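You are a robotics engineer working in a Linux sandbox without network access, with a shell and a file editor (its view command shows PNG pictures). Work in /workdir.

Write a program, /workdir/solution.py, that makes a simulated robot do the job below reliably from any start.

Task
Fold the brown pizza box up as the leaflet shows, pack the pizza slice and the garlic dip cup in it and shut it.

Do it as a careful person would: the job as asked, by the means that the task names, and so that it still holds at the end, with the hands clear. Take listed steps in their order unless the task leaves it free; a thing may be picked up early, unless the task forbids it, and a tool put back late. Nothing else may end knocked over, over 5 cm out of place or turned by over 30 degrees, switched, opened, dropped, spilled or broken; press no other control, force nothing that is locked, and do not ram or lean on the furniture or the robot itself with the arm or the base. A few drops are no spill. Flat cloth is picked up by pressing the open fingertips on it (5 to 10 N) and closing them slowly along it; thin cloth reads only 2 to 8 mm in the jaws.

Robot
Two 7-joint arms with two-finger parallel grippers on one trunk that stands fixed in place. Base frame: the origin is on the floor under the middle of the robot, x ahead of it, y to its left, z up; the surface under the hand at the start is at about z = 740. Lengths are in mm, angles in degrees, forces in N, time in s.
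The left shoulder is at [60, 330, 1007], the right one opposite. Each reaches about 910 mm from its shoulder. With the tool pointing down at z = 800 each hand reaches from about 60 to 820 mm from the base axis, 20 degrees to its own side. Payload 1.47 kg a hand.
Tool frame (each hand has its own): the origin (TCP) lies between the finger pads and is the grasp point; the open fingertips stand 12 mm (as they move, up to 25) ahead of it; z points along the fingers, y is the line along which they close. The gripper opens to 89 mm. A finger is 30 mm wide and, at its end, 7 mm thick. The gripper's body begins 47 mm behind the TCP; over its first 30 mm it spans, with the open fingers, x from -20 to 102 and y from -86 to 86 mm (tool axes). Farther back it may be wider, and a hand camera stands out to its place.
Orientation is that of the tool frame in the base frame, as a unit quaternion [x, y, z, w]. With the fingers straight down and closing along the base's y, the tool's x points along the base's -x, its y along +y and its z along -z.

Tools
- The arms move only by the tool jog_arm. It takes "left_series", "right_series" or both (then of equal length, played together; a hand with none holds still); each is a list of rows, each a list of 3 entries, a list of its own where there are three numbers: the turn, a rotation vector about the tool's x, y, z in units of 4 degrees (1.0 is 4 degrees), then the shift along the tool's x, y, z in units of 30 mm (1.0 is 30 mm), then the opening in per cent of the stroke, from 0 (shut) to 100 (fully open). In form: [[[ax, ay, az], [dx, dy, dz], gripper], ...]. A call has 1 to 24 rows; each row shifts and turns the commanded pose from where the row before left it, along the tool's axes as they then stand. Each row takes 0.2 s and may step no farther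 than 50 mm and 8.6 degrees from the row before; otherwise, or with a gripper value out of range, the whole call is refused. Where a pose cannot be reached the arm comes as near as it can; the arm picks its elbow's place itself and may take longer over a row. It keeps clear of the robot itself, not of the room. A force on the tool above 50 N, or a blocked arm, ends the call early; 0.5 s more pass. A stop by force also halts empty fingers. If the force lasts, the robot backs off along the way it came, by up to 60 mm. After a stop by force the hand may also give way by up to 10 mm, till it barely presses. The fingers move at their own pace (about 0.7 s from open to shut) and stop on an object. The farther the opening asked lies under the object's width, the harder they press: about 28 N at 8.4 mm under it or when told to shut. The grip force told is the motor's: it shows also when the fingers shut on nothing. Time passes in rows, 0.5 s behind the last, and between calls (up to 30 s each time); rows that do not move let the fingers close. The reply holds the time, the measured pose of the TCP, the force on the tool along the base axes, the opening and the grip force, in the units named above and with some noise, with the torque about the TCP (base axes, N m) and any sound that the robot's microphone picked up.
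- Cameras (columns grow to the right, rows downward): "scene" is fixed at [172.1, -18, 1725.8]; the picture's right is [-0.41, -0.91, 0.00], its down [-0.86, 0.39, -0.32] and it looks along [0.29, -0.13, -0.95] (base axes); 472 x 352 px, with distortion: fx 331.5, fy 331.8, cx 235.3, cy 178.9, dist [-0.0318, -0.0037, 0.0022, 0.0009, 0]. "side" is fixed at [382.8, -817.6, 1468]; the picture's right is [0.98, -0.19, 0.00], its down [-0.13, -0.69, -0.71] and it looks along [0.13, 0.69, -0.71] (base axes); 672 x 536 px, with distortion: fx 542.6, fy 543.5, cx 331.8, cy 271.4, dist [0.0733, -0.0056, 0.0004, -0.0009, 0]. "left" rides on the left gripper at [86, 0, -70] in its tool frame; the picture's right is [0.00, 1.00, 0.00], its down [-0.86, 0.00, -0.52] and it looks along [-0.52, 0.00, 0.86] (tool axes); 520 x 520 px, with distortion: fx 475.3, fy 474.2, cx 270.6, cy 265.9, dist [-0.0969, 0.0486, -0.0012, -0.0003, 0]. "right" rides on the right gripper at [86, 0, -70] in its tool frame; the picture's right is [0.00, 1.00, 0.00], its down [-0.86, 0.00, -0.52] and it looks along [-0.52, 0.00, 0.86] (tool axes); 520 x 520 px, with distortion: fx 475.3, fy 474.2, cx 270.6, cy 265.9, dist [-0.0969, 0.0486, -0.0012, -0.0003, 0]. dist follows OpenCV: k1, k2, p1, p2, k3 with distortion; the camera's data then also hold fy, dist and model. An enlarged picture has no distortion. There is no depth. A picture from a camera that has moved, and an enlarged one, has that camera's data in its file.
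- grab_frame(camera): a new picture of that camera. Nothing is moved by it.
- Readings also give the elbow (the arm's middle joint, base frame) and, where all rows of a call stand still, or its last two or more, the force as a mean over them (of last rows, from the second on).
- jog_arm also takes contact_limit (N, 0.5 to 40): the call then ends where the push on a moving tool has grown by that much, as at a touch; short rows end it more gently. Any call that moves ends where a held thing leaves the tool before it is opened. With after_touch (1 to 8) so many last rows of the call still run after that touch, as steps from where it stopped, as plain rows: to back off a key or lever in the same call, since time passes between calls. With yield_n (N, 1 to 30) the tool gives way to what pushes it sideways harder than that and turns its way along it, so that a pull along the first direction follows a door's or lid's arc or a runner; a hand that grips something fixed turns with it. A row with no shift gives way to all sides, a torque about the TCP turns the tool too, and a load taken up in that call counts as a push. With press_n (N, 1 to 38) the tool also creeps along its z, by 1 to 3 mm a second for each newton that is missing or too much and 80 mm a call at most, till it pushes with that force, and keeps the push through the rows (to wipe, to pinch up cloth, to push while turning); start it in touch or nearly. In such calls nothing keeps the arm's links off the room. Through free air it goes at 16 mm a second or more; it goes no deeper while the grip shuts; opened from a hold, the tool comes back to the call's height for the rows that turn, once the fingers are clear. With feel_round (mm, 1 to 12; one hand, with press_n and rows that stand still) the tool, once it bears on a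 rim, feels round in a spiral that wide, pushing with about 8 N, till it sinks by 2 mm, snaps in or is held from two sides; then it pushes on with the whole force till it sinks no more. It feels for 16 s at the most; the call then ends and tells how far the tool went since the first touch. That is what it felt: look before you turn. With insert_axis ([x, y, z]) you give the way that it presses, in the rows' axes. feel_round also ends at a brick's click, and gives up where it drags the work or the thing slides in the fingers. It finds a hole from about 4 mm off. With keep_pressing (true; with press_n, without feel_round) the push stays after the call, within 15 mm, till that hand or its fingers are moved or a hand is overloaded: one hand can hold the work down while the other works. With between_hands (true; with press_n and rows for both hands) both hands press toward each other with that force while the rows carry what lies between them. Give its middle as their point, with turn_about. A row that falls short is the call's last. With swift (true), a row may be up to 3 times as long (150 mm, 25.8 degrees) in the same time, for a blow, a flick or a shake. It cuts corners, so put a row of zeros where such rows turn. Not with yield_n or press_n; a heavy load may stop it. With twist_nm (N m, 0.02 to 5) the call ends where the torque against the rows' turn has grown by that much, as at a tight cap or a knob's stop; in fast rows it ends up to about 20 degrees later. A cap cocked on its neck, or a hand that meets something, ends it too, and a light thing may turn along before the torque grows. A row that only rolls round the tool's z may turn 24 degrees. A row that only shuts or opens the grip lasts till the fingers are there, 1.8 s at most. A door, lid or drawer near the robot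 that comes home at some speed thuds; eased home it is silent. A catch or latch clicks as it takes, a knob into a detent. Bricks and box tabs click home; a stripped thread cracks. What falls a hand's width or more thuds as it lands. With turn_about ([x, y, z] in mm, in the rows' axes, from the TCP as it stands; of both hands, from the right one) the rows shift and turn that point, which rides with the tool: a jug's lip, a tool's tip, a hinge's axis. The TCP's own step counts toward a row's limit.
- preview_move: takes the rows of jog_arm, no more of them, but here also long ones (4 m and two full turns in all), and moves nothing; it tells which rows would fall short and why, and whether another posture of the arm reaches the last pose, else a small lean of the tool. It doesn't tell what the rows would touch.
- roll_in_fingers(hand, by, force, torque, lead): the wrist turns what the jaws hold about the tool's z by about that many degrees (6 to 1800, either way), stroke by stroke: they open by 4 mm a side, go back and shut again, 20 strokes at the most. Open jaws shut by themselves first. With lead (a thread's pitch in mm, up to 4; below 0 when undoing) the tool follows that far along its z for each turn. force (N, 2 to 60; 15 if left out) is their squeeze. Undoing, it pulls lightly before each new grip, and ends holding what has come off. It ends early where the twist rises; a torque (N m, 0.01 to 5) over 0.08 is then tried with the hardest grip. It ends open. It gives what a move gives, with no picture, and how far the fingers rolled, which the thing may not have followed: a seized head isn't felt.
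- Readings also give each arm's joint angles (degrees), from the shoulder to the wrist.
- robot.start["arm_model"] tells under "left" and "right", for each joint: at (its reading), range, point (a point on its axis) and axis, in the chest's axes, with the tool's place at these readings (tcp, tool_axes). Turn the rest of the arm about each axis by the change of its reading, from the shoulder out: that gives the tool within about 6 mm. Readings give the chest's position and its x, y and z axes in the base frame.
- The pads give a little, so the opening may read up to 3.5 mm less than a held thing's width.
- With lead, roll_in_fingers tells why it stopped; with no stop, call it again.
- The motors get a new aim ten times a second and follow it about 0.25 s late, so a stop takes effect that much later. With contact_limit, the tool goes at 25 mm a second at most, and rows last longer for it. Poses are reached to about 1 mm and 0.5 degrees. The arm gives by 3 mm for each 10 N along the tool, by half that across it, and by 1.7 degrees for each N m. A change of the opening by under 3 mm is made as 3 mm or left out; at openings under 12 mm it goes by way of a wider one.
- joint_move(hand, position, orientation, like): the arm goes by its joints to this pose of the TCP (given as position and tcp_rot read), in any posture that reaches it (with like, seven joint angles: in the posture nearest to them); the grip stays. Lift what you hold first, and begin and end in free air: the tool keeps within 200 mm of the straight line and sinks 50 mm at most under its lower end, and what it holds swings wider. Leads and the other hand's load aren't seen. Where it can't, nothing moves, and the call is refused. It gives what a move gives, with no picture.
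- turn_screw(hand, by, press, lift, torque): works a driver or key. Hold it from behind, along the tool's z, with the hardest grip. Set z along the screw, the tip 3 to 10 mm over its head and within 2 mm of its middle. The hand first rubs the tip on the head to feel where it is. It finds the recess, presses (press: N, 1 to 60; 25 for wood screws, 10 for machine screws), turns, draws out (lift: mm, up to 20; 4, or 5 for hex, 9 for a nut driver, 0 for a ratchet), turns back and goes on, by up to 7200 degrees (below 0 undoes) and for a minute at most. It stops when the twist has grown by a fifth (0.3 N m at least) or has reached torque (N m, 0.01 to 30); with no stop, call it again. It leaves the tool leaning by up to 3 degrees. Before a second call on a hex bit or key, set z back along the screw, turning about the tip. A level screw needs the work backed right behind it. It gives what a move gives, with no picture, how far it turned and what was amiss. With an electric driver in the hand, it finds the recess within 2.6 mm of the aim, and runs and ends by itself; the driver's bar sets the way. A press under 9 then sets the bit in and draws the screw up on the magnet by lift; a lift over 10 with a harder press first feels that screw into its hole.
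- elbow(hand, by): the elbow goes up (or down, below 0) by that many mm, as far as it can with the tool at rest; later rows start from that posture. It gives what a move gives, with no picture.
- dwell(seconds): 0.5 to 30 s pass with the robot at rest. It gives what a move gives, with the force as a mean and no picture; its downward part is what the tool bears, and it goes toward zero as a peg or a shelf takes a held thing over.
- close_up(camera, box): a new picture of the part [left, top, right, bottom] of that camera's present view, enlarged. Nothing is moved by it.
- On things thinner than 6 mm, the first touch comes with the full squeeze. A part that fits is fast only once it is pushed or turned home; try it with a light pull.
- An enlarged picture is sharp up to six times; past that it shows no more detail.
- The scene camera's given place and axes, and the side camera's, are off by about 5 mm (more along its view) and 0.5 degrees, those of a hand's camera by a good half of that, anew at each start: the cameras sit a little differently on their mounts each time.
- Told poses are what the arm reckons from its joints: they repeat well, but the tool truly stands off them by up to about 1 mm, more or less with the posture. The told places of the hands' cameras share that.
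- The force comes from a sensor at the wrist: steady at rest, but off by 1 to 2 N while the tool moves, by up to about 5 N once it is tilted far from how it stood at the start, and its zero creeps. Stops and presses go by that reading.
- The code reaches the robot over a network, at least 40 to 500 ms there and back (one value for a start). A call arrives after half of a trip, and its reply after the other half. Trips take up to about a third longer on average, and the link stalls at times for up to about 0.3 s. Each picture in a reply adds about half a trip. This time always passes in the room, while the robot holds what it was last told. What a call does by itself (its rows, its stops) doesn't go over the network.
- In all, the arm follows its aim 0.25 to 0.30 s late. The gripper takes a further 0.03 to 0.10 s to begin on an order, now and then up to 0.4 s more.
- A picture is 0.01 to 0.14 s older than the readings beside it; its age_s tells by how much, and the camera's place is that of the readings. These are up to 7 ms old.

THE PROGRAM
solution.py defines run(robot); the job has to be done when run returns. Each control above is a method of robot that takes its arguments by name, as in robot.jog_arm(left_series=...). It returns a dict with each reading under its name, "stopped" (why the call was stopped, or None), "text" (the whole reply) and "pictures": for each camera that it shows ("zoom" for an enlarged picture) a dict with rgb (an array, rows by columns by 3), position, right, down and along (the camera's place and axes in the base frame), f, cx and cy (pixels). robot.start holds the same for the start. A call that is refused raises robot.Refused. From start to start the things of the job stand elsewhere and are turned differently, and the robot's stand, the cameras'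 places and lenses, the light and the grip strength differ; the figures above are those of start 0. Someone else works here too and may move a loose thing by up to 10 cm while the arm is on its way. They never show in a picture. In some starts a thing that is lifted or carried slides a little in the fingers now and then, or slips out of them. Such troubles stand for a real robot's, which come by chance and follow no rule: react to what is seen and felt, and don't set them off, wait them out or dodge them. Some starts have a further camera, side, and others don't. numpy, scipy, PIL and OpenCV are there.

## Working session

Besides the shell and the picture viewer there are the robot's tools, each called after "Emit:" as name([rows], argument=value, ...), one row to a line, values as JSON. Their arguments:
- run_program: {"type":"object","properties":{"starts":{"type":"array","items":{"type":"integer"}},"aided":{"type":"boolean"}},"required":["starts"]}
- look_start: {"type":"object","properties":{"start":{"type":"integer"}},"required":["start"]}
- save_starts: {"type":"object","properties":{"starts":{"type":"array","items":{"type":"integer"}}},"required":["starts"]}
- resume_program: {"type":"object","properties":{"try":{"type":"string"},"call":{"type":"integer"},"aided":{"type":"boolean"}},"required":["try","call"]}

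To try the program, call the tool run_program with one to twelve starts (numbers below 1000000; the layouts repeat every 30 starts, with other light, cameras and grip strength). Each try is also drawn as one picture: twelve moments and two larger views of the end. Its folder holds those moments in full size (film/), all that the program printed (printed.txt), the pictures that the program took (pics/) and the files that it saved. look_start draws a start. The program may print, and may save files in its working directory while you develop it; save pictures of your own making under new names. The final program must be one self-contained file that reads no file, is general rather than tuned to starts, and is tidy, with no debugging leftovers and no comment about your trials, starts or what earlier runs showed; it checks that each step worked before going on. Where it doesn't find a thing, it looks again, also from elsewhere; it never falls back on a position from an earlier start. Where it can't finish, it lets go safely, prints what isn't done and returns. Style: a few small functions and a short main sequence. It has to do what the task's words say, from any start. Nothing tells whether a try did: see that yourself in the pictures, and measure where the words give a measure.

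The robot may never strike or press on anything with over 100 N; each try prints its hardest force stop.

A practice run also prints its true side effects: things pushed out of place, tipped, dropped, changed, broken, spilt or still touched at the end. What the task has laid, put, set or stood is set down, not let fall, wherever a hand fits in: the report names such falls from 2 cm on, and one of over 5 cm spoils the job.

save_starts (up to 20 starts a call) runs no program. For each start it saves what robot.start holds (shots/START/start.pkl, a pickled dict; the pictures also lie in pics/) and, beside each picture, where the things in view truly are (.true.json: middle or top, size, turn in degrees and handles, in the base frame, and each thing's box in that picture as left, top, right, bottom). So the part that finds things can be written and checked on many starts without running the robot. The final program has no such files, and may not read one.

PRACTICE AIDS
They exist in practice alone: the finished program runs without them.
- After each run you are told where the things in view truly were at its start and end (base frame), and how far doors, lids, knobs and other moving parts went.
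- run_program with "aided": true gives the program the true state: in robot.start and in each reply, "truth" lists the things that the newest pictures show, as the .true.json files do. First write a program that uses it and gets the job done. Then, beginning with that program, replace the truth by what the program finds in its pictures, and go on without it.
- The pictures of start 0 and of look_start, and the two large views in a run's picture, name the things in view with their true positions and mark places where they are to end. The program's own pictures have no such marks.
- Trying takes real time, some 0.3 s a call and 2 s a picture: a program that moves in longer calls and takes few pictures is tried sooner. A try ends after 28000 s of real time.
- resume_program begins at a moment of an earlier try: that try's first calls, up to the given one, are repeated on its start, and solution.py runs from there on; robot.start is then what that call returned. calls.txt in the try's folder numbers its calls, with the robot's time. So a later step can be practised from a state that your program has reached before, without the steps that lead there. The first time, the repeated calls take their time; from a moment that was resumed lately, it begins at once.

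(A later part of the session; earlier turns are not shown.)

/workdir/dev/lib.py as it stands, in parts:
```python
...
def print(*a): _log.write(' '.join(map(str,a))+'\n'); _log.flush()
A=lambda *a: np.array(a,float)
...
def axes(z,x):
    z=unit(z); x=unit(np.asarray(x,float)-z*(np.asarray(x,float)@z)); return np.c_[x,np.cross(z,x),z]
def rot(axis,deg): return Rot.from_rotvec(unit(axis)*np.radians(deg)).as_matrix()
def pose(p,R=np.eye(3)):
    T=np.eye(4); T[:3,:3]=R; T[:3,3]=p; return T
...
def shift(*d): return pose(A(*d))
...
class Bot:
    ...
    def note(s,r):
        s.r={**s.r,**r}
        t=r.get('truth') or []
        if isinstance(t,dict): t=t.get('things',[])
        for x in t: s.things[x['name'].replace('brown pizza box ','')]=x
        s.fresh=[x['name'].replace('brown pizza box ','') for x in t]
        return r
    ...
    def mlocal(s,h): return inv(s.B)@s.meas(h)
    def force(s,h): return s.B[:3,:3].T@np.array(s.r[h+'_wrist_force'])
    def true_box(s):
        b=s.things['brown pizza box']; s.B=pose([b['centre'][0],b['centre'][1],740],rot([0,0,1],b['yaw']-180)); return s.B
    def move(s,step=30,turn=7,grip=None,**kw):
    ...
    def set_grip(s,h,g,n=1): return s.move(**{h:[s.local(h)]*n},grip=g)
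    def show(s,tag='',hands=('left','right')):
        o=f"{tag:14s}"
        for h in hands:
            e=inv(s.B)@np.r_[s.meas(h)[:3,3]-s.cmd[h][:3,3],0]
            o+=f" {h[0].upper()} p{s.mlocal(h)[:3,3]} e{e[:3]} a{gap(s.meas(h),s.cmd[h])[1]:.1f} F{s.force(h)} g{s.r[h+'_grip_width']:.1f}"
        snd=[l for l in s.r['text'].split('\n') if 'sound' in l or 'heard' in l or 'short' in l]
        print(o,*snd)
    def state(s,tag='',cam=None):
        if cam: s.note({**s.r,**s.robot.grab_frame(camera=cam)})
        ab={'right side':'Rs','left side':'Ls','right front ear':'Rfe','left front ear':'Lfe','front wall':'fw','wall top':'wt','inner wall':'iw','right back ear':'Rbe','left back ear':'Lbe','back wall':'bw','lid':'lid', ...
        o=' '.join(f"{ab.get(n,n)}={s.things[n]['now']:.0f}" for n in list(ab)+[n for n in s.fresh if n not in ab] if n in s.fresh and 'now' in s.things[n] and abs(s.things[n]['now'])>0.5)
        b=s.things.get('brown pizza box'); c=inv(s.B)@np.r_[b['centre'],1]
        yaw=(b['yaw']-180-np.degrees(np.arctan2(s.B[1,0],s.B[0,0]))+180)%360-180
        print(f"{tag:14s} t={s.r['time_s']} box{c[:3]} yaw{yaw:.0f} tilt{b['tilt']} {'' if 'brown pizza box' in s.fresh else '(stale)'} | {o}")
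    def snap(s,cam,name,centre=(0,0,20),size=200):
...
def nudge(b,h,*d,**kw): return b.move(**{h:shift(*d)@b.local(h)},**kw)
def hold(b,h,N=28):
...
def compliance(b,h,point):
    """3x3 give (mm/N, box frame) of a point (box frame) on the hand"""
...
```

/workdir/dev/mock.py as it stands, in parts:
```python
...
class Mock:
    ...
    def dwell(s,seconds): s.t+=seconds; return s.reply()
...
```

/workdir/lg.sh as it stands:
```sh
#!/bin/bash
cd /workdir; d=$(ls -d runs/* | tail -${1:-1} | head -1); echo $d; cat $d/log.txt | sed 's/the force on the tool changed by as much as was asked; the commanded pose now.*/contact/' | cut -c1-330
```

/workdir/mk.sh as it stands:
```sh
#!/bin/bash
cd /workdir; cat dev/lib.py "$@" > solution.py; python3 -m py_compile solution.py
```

Emit:
run_program(starts=[1], aided=true)

```text
start 1: the program ran to its end; ended at 123 s after 85 calls; force stops 0; side effects: lunch box is still touched; picture: runs/017_start1/film.png
truly, at the start (base frame, mm): brown pizza box middle [450.0, -114.0, 741.0], turned 177.0 degrees; pizza slice middle [629.0, 47.0, 750.0], turned 40.0 degrees; brown pizza box inside top [449.0, -116.0, 743.0], turned 177.0 degrees; garlic dip cup middle [530.0, 166.0, 752.0], turned -55.0 degrees; brown pizza box back wall middle [443.0, -229.0, 741.0], turned to -0.0 degrees (shut 90.0, open 0.0); brown pizza box inner wall middle [459.0, 56.0, 741.0], turned to 0.0 degrees (shut 90.0, open 0.0); brown pizza box right side middle [339.0, -108.0, 741.0], turned to 0.0 degrees (shut 90.0, open 0.0); brown pizza box right back ear middle [333.0, -223.0, 741.0], turned to 0.0 degrees (shut 90.0, open 0.0); brown pizza box wall top middle [457.0, 29.0, 741.0], turned to -0.0 degrees (shut 90.0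, open 0.0); brown pizza box left side middle [560.0, -120.0, 741.0], turned to 0.0 degrees (shut 90.0, open 0.0); brown pizza box left back ear middle [554.0, -235.0, 741.0], turned to 0.0 degrees (shut 90.0, open 0.0); brown pizza box front wall middle [456.0, 2.0, 741.0], turned to -0.0 degrees (shut 90.0, open 0.0); brown pizza box right front ear middle [345.0, 9.0, 741.0], turned to -0.0 degrees (shut 90.0, open 0.0); brown pizza box lid middle [437.0, -340.0, 741.0], turned to 0.0 degrees (shut 90.0, open 0.0); brown pizza box right lid wing middle [337.0, -338.0, 741.0], turned to 0.0 degrees (shut 90.0, open 0.0); brown pizza box left front ear middle [566.0, -2.0, 741.0], turned to -0.0 degrees (shut 90.0, open 0.0)
truly, at the end (base frame, mm): brown pizza box middle [452.0, -115.0, 741.0], turned 177.0 degrees; pizza slice middle [629.0, 47.0, 750.0], turned 40.0 degrees; brown pizza box inside top [452.0, -117.0, 743.0], turned 177.0 degrees; garlic dip cup middle [530.0, 166.0, 752.0], turned -55.0 degrees; brown pizza box right side middle [342.0, -110.0, 741.0], turned to 0.0 degrees (shut 90.0, open 0.0); brown pizza box left side middle [563.0, -120.0, 742.0], turned to 0.1 degrees (shut 90.0, open 0.0); brown pizza box front wall middle [458.0, 1.0, 742.0], turned to 0.0 degrees (shut 90.0, open 0.0); brown pizza box right back ear middle [336.0, -225.0, 742.0], turned to 0.1 degrees (shut 90.0, open 0.0); brown pizza box right front ear middle [348.0, 8.0, 742.0], turned to -0.0 degrees (shut 90.0, open 0.0); brown pizza box wall top middle [459.0, 28.0, 742.0], turned to -0.0 degrees (shut 90.0, open 0.0); brown pizza box back wall middle [447.0, -231.0, 741.0], turned to 0.1 degrees (shut 90.0, open 0.0); brown pizza box left front ear middle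 [568.0, -3.0, 742.0], turned to 0.0 degrees (shut 90.0, open 0.0); brown pizza box left back ear middle [557.0, -235.0, 742.0], turned to 0.1 degrees (shut 90.0, open 0.0); brown pizza box inner wall middle [460.0, 55.0, 742.0], turned to -0.0 degrees (shut 90.0, open 0.0); brown pizza box right lid wing middle [341.0, -339.0, 742.0], turned to -0.0 degrees (shut 90.0, open 0.0); brown pizza box lid middle [442.0, -341.0, 742.0], turned to -0.1 degrees (shut 90.0, open 0.0)
truly, parts that move: brown pizza box back wall turns from 90 (shut) to 0 (open) degrees: -0 at the start, -0 to 0.1 on the way, 0.1 at the end; brown pizza box inner wall turns from 90 (shut) to 0 (open) degrees: 0 at the start, 0 to 0 on the way, -0 at the end; brown pizza box right side turns from 90 (shut) to 0 (open) degrees: 0 at the start, 0 to 14.2 on the way, 0 at the end; brown pizza box right back ear turns from 90 (shut) to 0 (open) degrees: 0 at the start, 0 to 0.1 on the way, 0.1 at the end; brown pizza box wall top turns from 90 (shut) to 0 (open) degrees: -0 at the start, -0 to -0 on the way, -0 at the end; brown pizza box left side turns from 90 (shut) to 0 (open) degrees: 0 at the start, 0 to 0.1 on the way, 0.1 at the end; brown pizza box left back ear turns from 90 (shut) to 0 (open) degrees: 0 at the start, 0 to 0.1 on the way, 0.1 at the end; brown pizza box front wall turns from 90 (shut) to 0 (open) degrees: -0 at the start, -0 to -0 on the way, 0 at the end
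```

```bash
cd /workdir; ./lg.sh
```

```text
runs/017_start1
hold           L p[27.  14.3 25.2] e[ 7.5 -6.1 22.3] a2.7 F[-0.3 -1.1 28.9] g0.0
keep           L p[27.  14.3 25.1] e[0. 0. 0.] a0.0 F[-3.4  4.1 35.4] g0.0
               t=17.3 box[0. 0. 1.] yaw0 tilt0  | 
lean 0 tilt 2 N 7 z0 -0.1 tip [-134.2   -8.4    0.1] [-6.2  1.3  1.3]
    h2.8/3.2[-6.  -1.2 -1.5] h5.3/6.4[-7.6 -0.3 -1.8] h8.0/9.4[-7.  -0.2 -2.6] h14.2/0.0[-0.1 -0.2 -0.4]
released       t=30.1 box[0. 0. 1.] yaw0 tilt0  | 
lean 0 tilt 2 N 7 z0 0.1 tip [-133.9   -7.7    0. ] [-6.3 -0.1  4.3]
    h2.6/3.3[-6.7  0.4 -1. ] h5.3/6.5[-6.8 -1.2 -2. ] h7.9/9.6[-7.8 -0.2 -2.2] h10.1/12.5[-7.5  0.  -3. ] h16.1/0.0[ 0.1  0.1 -0.3]
released       t=43.9 box[0. 0. 1.] yaw0 tilt0  | 
lean 15 tilt 2 N 7 z0 0.1 tip [-133.2    0.6   -0.1] [-9.2 -0.2  3.9]
    h3.4/4.2[-5.9  0.4 -0.9] h6.3/8.0[-7.3  0.5 -2.2] h9.2/11.2[-7.2  0.3 -2.7] h11.9/13.8[-7.6 -0.9 -2.8]
released       t=57.4 box[ 1.1 -0.9  1. ] yaw0 tilt0  | 
lean 30 tilt 2 N 7 z0 0.0 tip [-134.    -0.2   -0.1] [-7.4  0.1  2.5]
    h2.6/3.2[-6.8  0.5 -0.4] h5.2/6.5[-6.6 -0.3 -1.8] h8.2/10.1[-7.4  0.  -2.3] h11.3/12.8[-7.3  0.4 -2.5]
released       t=70.1 box[0. 0. 1.] yaw0 tilt0  | 
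lean 45 tilt 2 N 7 z0 0.2 tip [-133.8    0.3   -0.1] [-8.9 -1.4  4.9]
    h3.3/4.6[-6.7  0.5 -0.9] h6.1/7.9[-7.3 -0.7 -1.7] h9.4/11.8[-8.2 -0.2 -2.2] h11.8/14.2[-8. -0. -3.]
released       t=83.6 box[0. 0. 1.] yaw0 tilt0  | 
lean 30 tilt 6 N 7 z0 0.4 tip [-133.2    0.5    0.2] [-7.7 -0.1  4. ]
    h3.3/4.3[-7.1  0.8 -1.1] h6.3/7.8[-7.4 -0.4 -1.9] h9.0/11.2[-8.5 -0.1 -2.5] h14.7/0.0[-0.4 -0.4 -0.2]
released       t=97.1 box[1.  0.1 1. ] yaw0 tilt0  | 
lean 30 tilt 2 N 5 z0 0.0 tip [-134.2   -0.2   -0.2] [-4.6  0.9  1.4]
    h2.5/3.3[-4.5 -0.4 -1.3] h5.0/6.0[-5.7  0.2 -2. ] h8.3/9.3[-5.1  0.4 -2.4] h13.9/0.0[ 0.1 -0.1 -0.4]
released       t=109.2 box[ 0. -0.  1.] yaw0 tilt0  | 
lean 0 tilt 2 N 12 z0 0.1 tip [-134.2   -6.9    0.2] [-11.5  -1.    3.3]
    h3.0/4.1[-11.2   0.9  -1. ] h5.5/6.8[-11.4  -0.4  -1.3] h8.7/10.8[-11.4   0.   -2.1] h11.6/14.2[-12.9   0.3  -2.1]
released       t=122.4 box[ 0. -0.  1.] yaw0 tilt0  | 
```

```bash
cd /workdir; cat > dev/e6.py <<'E'
def run(robot):
    b=Bot(robot); b.true_box()
    Rl=axes([-.1,-.55,-1],[1,0,0])
    R0=axes([0,0,-1],[0,1,0])
    b.move(left=[pose([40,200,200],axes([0,0,-1],[0,-1,0])),pose([30,40,100],Rl)],right=[pose([-100,-60,200],R0),pose([-100,-60,100],R0)],grip={'left':0,'right':100})
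    b.move(left=pose([28,34,38],Rl))
    hold(b,'left',32); b.state()
    lean,tilt,N,dz=30,2,12,-1
    b.true_box(); Y=-10
    R1=rot([0,1,0],-tilt)@rot([1,0,0],lean)@R0
    off=A(-15 if lean else 0,np.sign(R1[0,1])*-44.4,12.5)
    tip=lambda p: pose(p,R1)@shift(*-off)
    tipof=lambda T: (T@shift(*off))[:3,3]
    b.move(right=[tip([-141,Y,25]),tip([-141,Y,6])])
    b.move(right=tip([-141,Y,-6]),step=2,contact_limit=2)
    z0=tipof(b.mlocal('right'))[2]
    nudge(b,'right',7,0,dz,step=3)
    def go(p,F):
        now=tipof(b.mlocal('right')); C=compliance(b,'right',now)
        nudge(b,'right',*(p-now-C@(F-b.force('right'))),step=2.5)
    for k in range(4):
        if -b.force('right')[0]>N-1: break
        p=tipof(b.mlocal('right')); go(p+A(1,0,0),A(-N,0,1-dz))
    for k in range(8):
        p=tipof(b.mlocal('right')); th=np.arcsin(np.clip((p[2]-z0)/48.5,0,1)); th2=th+np.radians(8); c,s=np.cos(th2),np.sin(th2); ft=min(5,np.degrees(th2)*.38)
        go(p+48.5*A(np.cos(th)-c,0,s-np.sin(th)),A(-N*c-ft*s,0,N*s-ft*c))
        a=b.things['right side']['now']; print(f" h{tipof(b.mlocal('right'))-A(0,0,z0)}/{a:.1f}{b.force('right')}")
        if a>36 or abs(b.force('right')[0])<2: break
    nudge(b,'right',-24,0,-5,step=4); b.state('released')
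    a0=b.things['right side']['now']
    if a0<5: return
    b.true_box()
    b.move(right=tip([-142,Y,2]))
    zoff=48.5*np.sin(np.radians(a0))-2
    for a in range(int(a0),91,12):
        b.move(right=tip([-86.5-48.5*np.cos(np.radians(a))+3,Y,min(33,48.5*np.sin(np.radians(a))-zoff+2)]),step=4); print(tipof(b.mlocal('right')),b.things['right side']['now'],b.force('right'))
    for x in (-84,-76,-68,-60):
        b.move(right=tip([x,Y,36]),step=5); b.show(f'x{x}',['right']); b.state()
        if x==-68:
            b.move(right=tip([-115,Y,36]),step=8); b.state('  released')
            b.move(right=tip([x,Y,36]),step=5); b.show(f'x{x}',['right']); b.state()
            b.set_grip('right',100,24);b.set_grip('right',100,24); b.show('10 s',['right']); b.state()
        b.move(right=tip([-115,Y,36]),step=8); b.state('  released')
    b.note(robot.dwell(seconds=20)); b.state('20 s')
    b.snap('side','2rel')
E
./mk.sh dev/e6.py; python3 dev/mock.py 1
```

```text
start 1 calls 18 time 28
```

Emit:
run_program(starts=[1], aided=true)

```text
start 1: the program ran to its end; ended at 101 s after 42 calls; force stops 0; side effects: lunch box is still touched; picture: runs/018_start1/film.png
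truly, at the start (base frame, mm): brown pizza box middle [450.0, -114.0, 741.0], turned 177.0 degrees; pizza slice middle [629.0, 47.0, 750.0], turned 40.0 degrees; brown pizza box inside top [449.0, -116.0, 743.0], turned 177.0 degrees; garlic dip cup middle [530.0, 166.0, 752.0], turned -55.0 degrees; brown pizza box back wall middle [443.0, -229.0, 741.0], turned to -0.0 degrees (shut 90.0, open 0.0); brown pizza box inner wall middle [459.0, 56.0, 741.0], turned to 0.0 degrees (shut 90.0, open 0.0); brown pizza box right side middle [339.0, -108.0, 741.0], turned to 0.0 degrees (shut 90.0, open 0.0); brown pizza box right back ear middle [333.0, -223.0, 741.0], turned to 0.0 degrees (shut 90.0, open 0.0); brown pizza box wall top middle [457.0, 29.0, 741.0], turned to -0.0 degrees (shut 90.0, open 0.0); brown pizza box left side middle [560.0, -120.0, 741.0], turned to 0.0 degrees (shut 90.0, open 0.0); brown pizza box left back ear middle [554.0, -235.0, 741.0], turned to 0.0 degrees (shut 90.0, open 0.0); brown pizza box front wall middle [456.0, 2.0, 741.0], turned to -0.0 degrees (shut 90.0, open 0.0); brown pizza box right front ear middle [345.0, 9.0, 741.0], turned to -0.0 degrees (shut 90.0, open 0.0); brown pizza box lid middle [437.0, -340.0, 741.0], turned to 0.0 degrees (shut 90.0, open 0.0); brown pizza box right lid wing middle [337.0, -338.0, 741.0], turned to 0.0 degrees (shut 90.0, open 0.0); brown pizza box left front ear middle [566.0, -2.0, 741.0], turned to -0.0 degrees (shut 90.0, open 0.0)
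truly, at the end (base frame, mm): brown pizza box middle [453.0, -115.0, 741.0], turned 178.0 degrees; pizza slice middle [629.0, 47.0, 750.0], turned 40.0 degrees; brown pizza box inside top [453.0, -117.0, 743.0], turned 178.0 degrees; garlic dip cup middle [530.0, 166.0, 752.0], turned -55.0 degrees; brown pizza box right side middle [359.0, -112.0, 764.0], turned to 72.0 degrees (shut 90.0, open 0.0); brown pizza box front wall middle [457.0, 0.0, 742.0], turned to 0.0 degrees (shut 90.0, open 0.0); brown pizza box left side middle [563.0, -120.0, 741.0], turned to 0.1 degrees (shut 90.0, open 0.0); brown pizza box wall top middle [458.0, 28.0, 742.0], turned to -0.0 degrees (shut 90.0, open 0.0); brown pizza box right back ear middle [355.0, -227.0, 764.0], turned to 0.0 degrees (shut 90.0, open 0.0); brown pizza box left front ear middle [568.0, -2.0, 742.0], turned to 0.0 degrees (shut 90.0, open 0.0); brown pizza box right front ear middle [364.0, 6.0, 764.0], turned to -0.0 degrees (shut 90.0, open 0.0); brown pizza box inner wall middle [460.0, 55.0, 742.0], turned to -0.0 degrees (shut 90.0, open 0.0); brown pizza box back wall middle [448.0, -231.0, 741.0], turned to 0.1 degrees (shut 90.0, open 0.0); brown pizza box left back ear middle [559.0, -235.0, 742.0], turned to 0.1 degrees (shut 90.0, open 0.0); brown pizza box right lid wing middle [343.0, -341.0, 742.0], turned to -0.0 degrees (shut 90.0, open 0.0); brown pizza box lid middle [444.0, -341.0, 742.0], turned to -0.1 degrees (shut 90.0, open 0.0)
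truly, parts that move: brown pizza box back wall turns from 90 (shut) to 0 (open) degrees: -0 at the start, -0 to 0.1 on the way, 0.1 at the end; brown pizza box inner wall turns from 90 (shut) to 0 (open) degrees: 0 at the start, 0 to 0 on the way, -0 at the end; brown pizza box right side turns from 90 (shut) to 0 (open) degrees: 0 at the start, 0 to 128.8 on the way, 72 at the end; brown pizza box right back ear turns from 90 (shut) to 0 (open) degrees: 0 at the start, 0 to 0 on the way, 0 at the end; brown pizza box wall top turns from 90 (shut) to 0 (open) degrees: -0 at the start, -0 to -0 on the way, -0 at the end; brown pizza box left side turns from 90 (shut) to 0 (open) degrees: 0 at the start, 0 to 0.1 on the way, 0.1 at the end; brown pizza box left back ear turns from 90 (shut) to 0 (open) degrees: 0 at the start, 0 to 0.1 on the way, 0.1 at the end; brown pizza box front wall turns from 90 (shut) to 0 (open) degrees: -0 at the start, -0 to -0 on the way, 0 at the end
```

```bash
cd /workdir; ./lg.sh
```

```text
runs/018_start1
hold           L p[27.1 34.7 24.5] e[ 7.4 -6.5 21.5] a2.5 F[ 1.  -1.8 28.6] g0.0
keep           L p[27.1 34.7 24.5] e[0. 0. 0.] a0.0 F[-4.9  4.9 37.8] g0.0
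               t=17.7 box[0. 0. 1.] yaw0 tilt0  | 
 h[-131.9  -11.     6.5]/7.8[-11.2  -2.6  -1.8]
 h[-129.9  -11.8   12.5]/15.2[-11.4  -0.7  -2.8]
 h[-127.1  -12.6   18.8]/23.0[-11.7  -0.9  -1. ]
 h[-124.1  -12.5   23.9]/30.3[-12.9  -0.1   1.5]
 h[-120.1  -12.8   29.9]/38.7[-13.2  -0.8   3.9]
released       t=35.4 box[ 3.  -0.8  1. ] yaw1 tilt0  | Rs=15
[-132.5  -10.2    3.2] 15.5 [-4.2 -1.4  0.9]
[-129.7  -10.1   11.7] 26.2 [-5.3 -1.7 -0.3]
[-124.7   -9.9   20.1] 37.7 [-5.5 -0.7 -1.8]
[-118.3  -10.    27.4] 49.2 [-6.6 -1.7 -0.5]
[-109.2   -9.7   33.6] 62.9 [-7.1 -1.7  3.2]
[-98.8  -9.6  33.6] 76.1 [-5.1 -0.3  2.8]
[-88.6  -9.5  32.9] 88.6 [-5.1 -0.4  2.4]
x-84           R p[-43.2  -2.6  53.7] e[-3.   0.6 -2.2] a0.5 F[-4.6  0.2 -3.2] g88.8
               t=47.4 box[ 0. -0.  1.] yaw0 tilt0  | Rs=91
  released     t=49.0 box[ 0. -0.  1.] yaw0 tilt0  | Rs=56
x-76           R p[-34.2  -3.4  54.6] e[-1.9 -0.1 -1.3] a0.5 F[-4.9  0.1 -1.4] g88.8
               t=51.5 box[ 0. -0.  1.] yaw0 tilt0  | Rs=105
  released     t=53.3 box[ 0. -0.  1.] yaw0 tilt0  | Rs=56
x-68           R p[-26.1  -3.7  54.3] e[-1.8 -0.5 -1.6] a0.5 F[-4.7 -0.4 -0.7] g88.8
               t=56.1 box[ 0. -0.  1.] yaw0 tilt0  | Rs=117
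  released     t=58.2 box[ 0. -0.  1.] yaw0 tilt0  | Rs=59
x-68           R p[-25.1  -3.8  54.8] e[-0.8 -0.5 -1.1] a0.4 F[-4.1 -0.1 -0.6] g88.8
               t=61.0 box[ 0. -0.  1.] yaw0 tilt0  | Rs=118
10 s           R p[-24.7  -3.9  55.1] e[-0.4 -0.6 -0.8] a0.4 F[-4.  -0.2 -0.6] g88.8
               t=72.3 box[ 0. -0.  1.] yaw0 tilt0  | Rs=118
  released     t=74.4 box[ 0. -0.  1.] yaw0 tilt0  | Rs=70
x-60           R p[-16.   -4.   54.9] e[ 0.3 -0.7 -1. ] a0.5 F[-3.1 -0.   0.2] g88.8
               t=77.5 box[ 0. -0.  1.] yaw0 tilt0  | Rs=129
  released     t=79.7 box[ 0. -0.  1.] yaw0 tilt0  | Rs=72
20 s           t=100.5 box[ 0. -0.  1.] yaw0 tilt0  | Rs=72
2rel           t=100.5 box[ 0. -0.  1.] yaw0 tilt0  | Rs=72
```

```bash
cd /workdir; ls; ls dev runs; cat dev/lib.py; cat dev/e6.py; cat mk.sh lg.sh
```

```text
__pycache__
dev
lg.sh
mk.sh
pics
runs
shots
solution.py
start0
summ.py
dev:
e1.py
e2.py
e3.py
e4.py
e5.py
e6.py
fitc.py
kin.py
lib.py
mock.py
mont.py
u.py
v2.py

runs:
003_start3
004_start3
005_start1
006_start1
007_start1
008_start1
009_start1
010_start1
011_start1
012_start1
013_start1
014_start1
015_start3
016_start1
017_start1
018_start1
import numpy as np, cv2
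from scipy.spatial.transform import Rotation as Rot
np.set_printoptions(precision=1,suppress=True,linewidth=200)
_dat=open('dat.txt','w')
_log=open('log.txt','w')
def print(*a): _log.write(' '.join(map(str,a))+'\n'); _log.flush()
A=lambda *a: np.array(a,float)
def unit(v): v=np.asarray(v,float); return v/np.linalg.norm(v)
def axes(z,x):
    z=unit(z); x=unit(np.asarray(x,float)-z*(np.asarray(x,float)@z)); return np.c_[x,np.cross(z,x),z]
def rot(axis,deg): return Rot.from_rotvec(unit(axis)*np.radians(deg)).as_matrix()
def pose(p,R=np.eye(3)):
    T=np.eye(4); T[:3,:3]=R; T[:3,3]=p; return T
def about(point,axis,deg):
    R=rot(axis,deg); return pose(np.asarray(point,float)-R@np.asarray(point,float),R)
def shift(*d): return pose(A(*d))
inv=np.linalg.inv
def between(T0,T1,t):
    w=Rot.from_matrix(T0[:3,:3].T@T1[:3,:3]).as_rotvec()
    return pose(T0[:3,3]+t*(T1[:3,3]-T0[:3,3]),T0[:3,:3]@Rot.from_rotvec(w*t).as_matrix())
def gap(T0,T1):
    return np.linalg.norm(T1[:3,3]-T0[:3,3]),np.degrees(Rot.from_matrix(T0[:3,:3].T@T1[:3,:3]).magnitude())
class Bot:
    def __init__(s,robot):
        s.robot=robot; s.r=robot.start; s.B=np.eye(4); s.things={}
        s.cmd={h:s.meas(h) for h in('left','right')}
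        s.grip={h:float(np.clip(s.r[h+'_grip_width']/.888,0,100)) for h in('left','right')}
        s.note(s.r)
    def note(s,r):
        s.r={**s.r,**r}
        t=r.get('truth') or []
        if isinstance(t,dict): t=t.get('things',[])
        for x in t: s.things[x['name'].replace('brown pizza box ','')]=x
        s.fresh=[x['name'].replace('brown pizza box ','') for x in t]
        return r
    def meas(s,h): return pose(s.r[h+'_position'],Rot.from_quat(s.r[h+'_tcp_rot']).as_matrix())
    def local(s,h): return inv(s.B)@s.cmd[h]
    def mlocal(s,h): return inv(s.B)@s.meas(h)
    def force(s,h): return s.B[:3,:3].T@np.array(s.r[h+'_wrist_force'])
    def true_box(s):
        b=s.things['brown pizza box']; s.B=pose([b['centre'][0],b['centre'][1],740],rot([0,0,1],b['yaw']-180)); return s.B
    def move(s,step=30,turn=7,grip=None,**kw):
        ways={h:kw.pop(h) for h in('left','right') if h in kw}
        ways={h:([w] if isinstance(w,np.ndarray) and w.ndim==2 else list(w)) for h,w in ways.items()}
        grip=grip if isinstance(grip,dict) else ({h:grip for h in ways} if grip is not None else {})
        cur={h:s.cmd[h] for h in ways}; rows={h:[] for h in ways}; poses={h:[] for h in ways}
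        for k in range(max(map(len,ways.values()))):
            aim={h:s.B@w[min(k,len(w)-1)] for h,w in ways.items()}
            n=max(1,*[int(np.ceil(max(gap(cur[h],aim[h])[0]/step,gap(cur[h],aim[h])[1]/turn)-1e-6)) for h in ways])
            for h in ways:
                T0=cur[h]
                g=grip.get(h,s.grip[h]); g=g[min(k,len(g)-1)] if isinstance(g,(list,np.ndarray)) else g
                for i in range(1,n+1):
                    T=between(T0,aim[h],i/n); D=inv(cur[h])@T
                    rows[h].append([(np.degrees(Rot.from_matrix(D[:3,:3]).as_rotvec())/4).tolist(),(D[:3,3]/30).tolist(),float(g)])
                    cur[h]=T; poses[h].append(T)
        N=len(next(iter(rows.values())))
        for i in range(0,N,24):
            r=s.note(s.robot.jog_arm(**{h+'_series':rows[h][i:i+24] for h in ways},**kw))
            for h in ways:
                s.cmd[h]=poses[h][i:i+24][-1]; s.grip[h]=rows[h][i:i+24][-1][2]
                if r['stopped'] or 'press_n' in kw or 'yield_n' in kw: s.cmd[h]=s.meas(h)
            if not r['stopped'] and not kw:
                for h in ways: _dat.write(repr([h,r[h+'_joint angles'],s.cmd[h].round(5).tolist(),s.meas(h).round(5).tolist(),r[h+'_wrist_force'],r[h+'_torque']])+'\n'); _dat.flush()
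            if r['stopped']:
                if 'changed by as much' not in r['stopped']: print('   stopped:',r['stopped'])
                break
        return r
    def jump(s,h,T,like=None):
        T=s.B@T; kw={} if like is None else {'like':list(like)}
        r=s.note(s.robot.joint_move(hand=h,position=T[:3,3].tolist(),orientation=Rot.from_matrix(T[:3,:3]).as_quat().tolist(),**kw))
        s.cmd[h]=s.meas(h); return r
    def set_grip(s,h,g,n=1): return s.move(**{h:[s.local(h)]*n},grip=g)
    def show(s,tag='',hands=('left','right')):
        o=f"{tag:14s}"
        for h in hands:
            e=inv(s.B)@np.r_[s.meas(h)[:3,3]-s.cmd[h][:3,3],0]
            o+=f" {h[0].upper()} p{s.mlocal(h)[:3,3]} e{e[:3]} a{gap(s.meas(h),s.cmd[h])[1]:.1f} F{s.force(h)} g{s.r[h+'_grip_width']:.1f}"
        snd=[l for l in s.r['text'].split('\n') if 'sound' in l or 'heard' in l or 'short' in l]
        print(o,*snd)
    def state(s,tag='',cam=None):
        if cam: s.note({**s.r,**s.robot.grab_frame(camera=cam)})
        ab={'right side':'Rs','left side':'Ls','right front ear':'Rfe','left front ear':'Lfe','front wall':'fw','wall top':'wt','inner wall':'iw','right back ear':'Rbe','left back ear':'Lbe','back wall':'bw','lid':'lid','right lid wing':'Rw','left lid wing':'Lw'}
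        o=' '.join(f"{ab.get(n,n)}={s.things[n]['now']:.0f}" for n in list(ab)+[n for n in s.fresh if n not in ab] if n in s.fresh and 'now' in s.things[n] and abs(s.things[n]['now'])>0.5)
        b=s.things.get('brown pizza box'); c=inv(s.B)@np.r_[b['centre'],1]
        yaw=(b['yaw']-180-np.degrees(np.arctan2(s.B[1,0],s.B[0,0]))+180)%360-180
        print(f"{tag:14s} t={s.r['time_s']} box{c[:3]} yaw{yaw:.0f} tilt{b['tilt']} {'' if 'brown pizza box' in s.fresh else '(stale)'} | {o}")
    def snap(s,cam,name,centre=(0,0,20),size=200):
        c=s.robot.start['pictures'].get(cam) if 'pictures' in s.robot.start else None
        if c is None or cam in('left','right'): c=s.note({**s.r,**s.robot.grab_frame(camera=cam)})['pictures'][cam]
        if cam in('scene','side'):
            d=(s.B@np.r_[centre,1])[:3]-c['position']; z=d@c['along']; u=c['cx']+c['f']*(d@c['right'])/z; v=c['cy']+c['f']*(d@c['down'])/z; w=size*c['f']/z
            H,W=c['rgb'].shape[:2]
            c=s.note({**s.r,**s.robot.close_up(camera=cam,box=[int(max(0,u-w)),int(max(0,v-.8*w)),int(min(W,u+w)),int(min(H,v+.8*w))])})['pictures']['zoom']
        cv2.imwrite(f'snap_{name}.png',c['rgb'][:,:,::-1])
        s.state(name)

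def tipz(g): return float(np.interp(g,[0,12,25,50,75,100],[24.3,25,25.2,23.7,19.4,12.5]))
def nudge(b,h,*d,**kw): return b.move(**{h:shift(*d)@b.local(h)},**kw)
def hold(b,h,N=28):
    b.move(**{h:shift(0,0,-20)@b.local(h)},step=3,contact_limit=3)
    sh=inv(b.B)@A(60,330 if h=='left' else -330,0,1); d=sh[:3]-b.local(h)[:3,3]; d[2]=0; d=unit(d)
    for k in range(4):
        F=b.force(h); e=N-F[2]
        if abs(e)<3 and np.hypot(*F[:2])<2.5: break
        e=min(e,14)
        nudge(b,h,*(A(F[0],F[1],0)*.3+e*(A(0,0,-.5)+d*.25)),step=3)
    b.show('hold',[h])
    b.move(**{h:[b.local(h)]*3},press_n=N,keep_pressing=True); b.show('keep',[h])
MODEL={'left': {'at': [45.38, -10.21, -17.0, 116.02, -3.09, 73.77, -150.45], 'point': [[60.0, 330.0, 0.0], [60.0, 330.0, 0.0], [23.5, 367.0, 288.4], [69.2, 342.6, 297.3], [376.3, 173.6, 275.9], [376.3, 173.6, 275.9], [442.4, 136.2, 178.9]], 'axis': [[0.0, 0.0, -1.0], [0.7118, 0.7024, 0.0], [0.1245, -0.1261, -0.9842], [0.4785, 0.8765, -0.0518], [-0.8357, 0.4728, 0.2794], [0.4924, 0.8704, 0.0], [-0.0001, 0.0, 1.0]], 'tcp': [442.4, 136.2, 29.1]}, 'right': {'at': [83.37, -27.51, -49.19, 118.7, -20.81, 80.67, -138.89], 'point': [[60.0, -330.0, 0.0], [60.0, -330.0, 0.0], [44.4, -464.4, 259.9], [87.4, -438.8, 275.7], [368.9, -229.6, 292.1], [368.9, -229.6, 292.1], [426.4, -179.7, 195.1]], 'axis': [[0.0, 0.0, 1.0], [-0.9933, 0.1154, 0.0], [-0.0533, -0.4588, 0.8869], [-0.5717, 0.7423, 0.3496], [0.7438, 0.6487, -0.1611], [-0.6575, 0.7535, -0.0011], [0.0015, -0.0002, -1.0]], 'tcp': [426.6, -179.7, 45.3]}}
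def compliance(b,h,point):
    """3x3 give (mm/N, box frame) of a point (box frame) on the hand"""
    m=MODEL[h]; q=b.r[h+'_joint angles']; T=np.eye(4); cols=[]; p=(b.B@np.r_[point,1])[:3]
    for i in range(7):
        o=A(*m['point'][i])+A(0,0,1007); a=unit(m['axis'][i])
        cols.append(np.cross(T[:3,:3]@a,p-(T@np.r_[o,1])[:3])); T=T@about(o,a,q[i]-m['at'][i])
    J=np.array(cols).T; M=b.meas(h); z=M[:3,2]; r=p-M[:3,3]
    C=J@np.diag([.3,.9,1.6,1,0,1.8,3.2])@J.T*1e-6+.127*np.eye(3)+.116*np.outer(z,z)+19e-6*((r@r)*np.eye(3)-np.outer(r,r))
    return b.B[:3,:3].T@C@b.B[:3,:3]
def run(robot):
    b=Bot(robot); b.true_box()
    Rl=axes([-.1,-.55,-1],[1,0,0])
    R0=axes([0,0,-1],[0,1,0])
    b.move(left=[pose([40,200,200],axes([0,0,-1],[0,-1,0])),pose([30,40,100],Rl)],right=[pose([-100,-60,200],R0),pose([-100,-60,100],R0)],grip={'left':0,'right':100})
    b.move(left=pose([28,34,38],Rl))
    hold(b,'left',32); b.state()
    lean,tilt,N,dz=30,2,12,-1
    b.true_box(); Y=-10
    R1=rot([0,1,0],-tilt)@rot([1,0,0],lean)@R0
    off=A(-15 if lean else 0,np.sign(R1[0,1])*-44.4,12.5)
    tip=lambda p: pose(p,R1)@shift(*-off)
    tipof=lambda T: (T@shift(*off))[:3,3]
    b.move(right=[tip([-141,Y,25]),tip([-141,Y,6])])
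    b.move(right=tip([-141,Y,-6]),step=2,contact_limit=2)
    z0=tipof(b.mlocal('right'))[2]
    nudge(b,'right',7,0,dz,step=3)
    def go(p,F):
        now=tipof(b.mlocal('right')); C=compliance(b,'right',now)
        nudge(b,'right',*(p-now-C@(F-b.force('right'))),step=2.5)
    for k in range(4):
        if -b.force('right')[0]>N-1: break
        p=tipof(b.mlocal('right')); go(p+A(1,0,0),A(-N,0,1-dz))
    for k in range(8):
        p=tipof(b.mlocal('right')); th=np.arcsin(np.clip((p[2]-z0)/48.5,0,1)); th2=th+np.radians(8); c,s=np.cos(th2),np.sin(th2); ft=min(5,np.degrees(th2)*.38)
        go(p+48.5*A(np.cos(th)-c,0,s-np.sin(th)),A(-N*c-ft*s,0,N*s-ft*c))
        a=b.things['right side']['now']; print(f" h{tipof(b.mlocal('right'))-A(0,0,z0)}/{a:.1f}{b.force('right')}")
        if a>36 or abs(b.force('right')[0])<2: break
    nudge(b,'right',-24,0,-5,step=4); b.state('released')
    a0=b.things['right side']['now']
    if a0<5: return
    b.true_box()
    b.move(right=tip([-142,Y,2]))
    zoff=48.5*np.sin(np.radians(a0))-2
    for a in range(int(a0),91,12):
        b.move(right=tip([-86.5-48.5*np.cos(np.radians(a))+3,Y,min(33,48.5*np.sin(np.radians(a))-zoff+2)]),step=4); print(tipof(b.mlocal('right')),b.things['right side']['now'],b.force('right'))
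    for x in (-84,-76,-68,-60):
        b.move(right=tip([x,Y,36]),step=5); b.show(f'x{x}',['right']); b.state()
        if x==-68:
            b.move(right=tip([-115,Y,36]),step=8); b.state('  released')
            b.move(right=tip([x,Y,36]),step=5); b.show(f'x{x}',['right']); b.state()
            b.set_grip('right',100,24);b.set_grip('right',100,24); b.show('10 s',['right']); b.state()
        b.move(right=tip([-115,Y,36]),step=8); b.state('  released')
    b.note(robot.dwell(seconds=20)); b.state('20 s')
    b.snap('side','2rel')
#!/bin/bash
cd /workdir; cat dev/lib.py "$@" > solution.py; python3 -m py_compile solution.py
#!/bin/bash
cd /workdir; d=$(ls -d runs/* | tail -${1:-1} | head -1); echo $d; cat $d/log.txt | sed 's/the force on the tool changed by as much as was asked; the commanded pose now.*/contact/' | cut -c1-330
```

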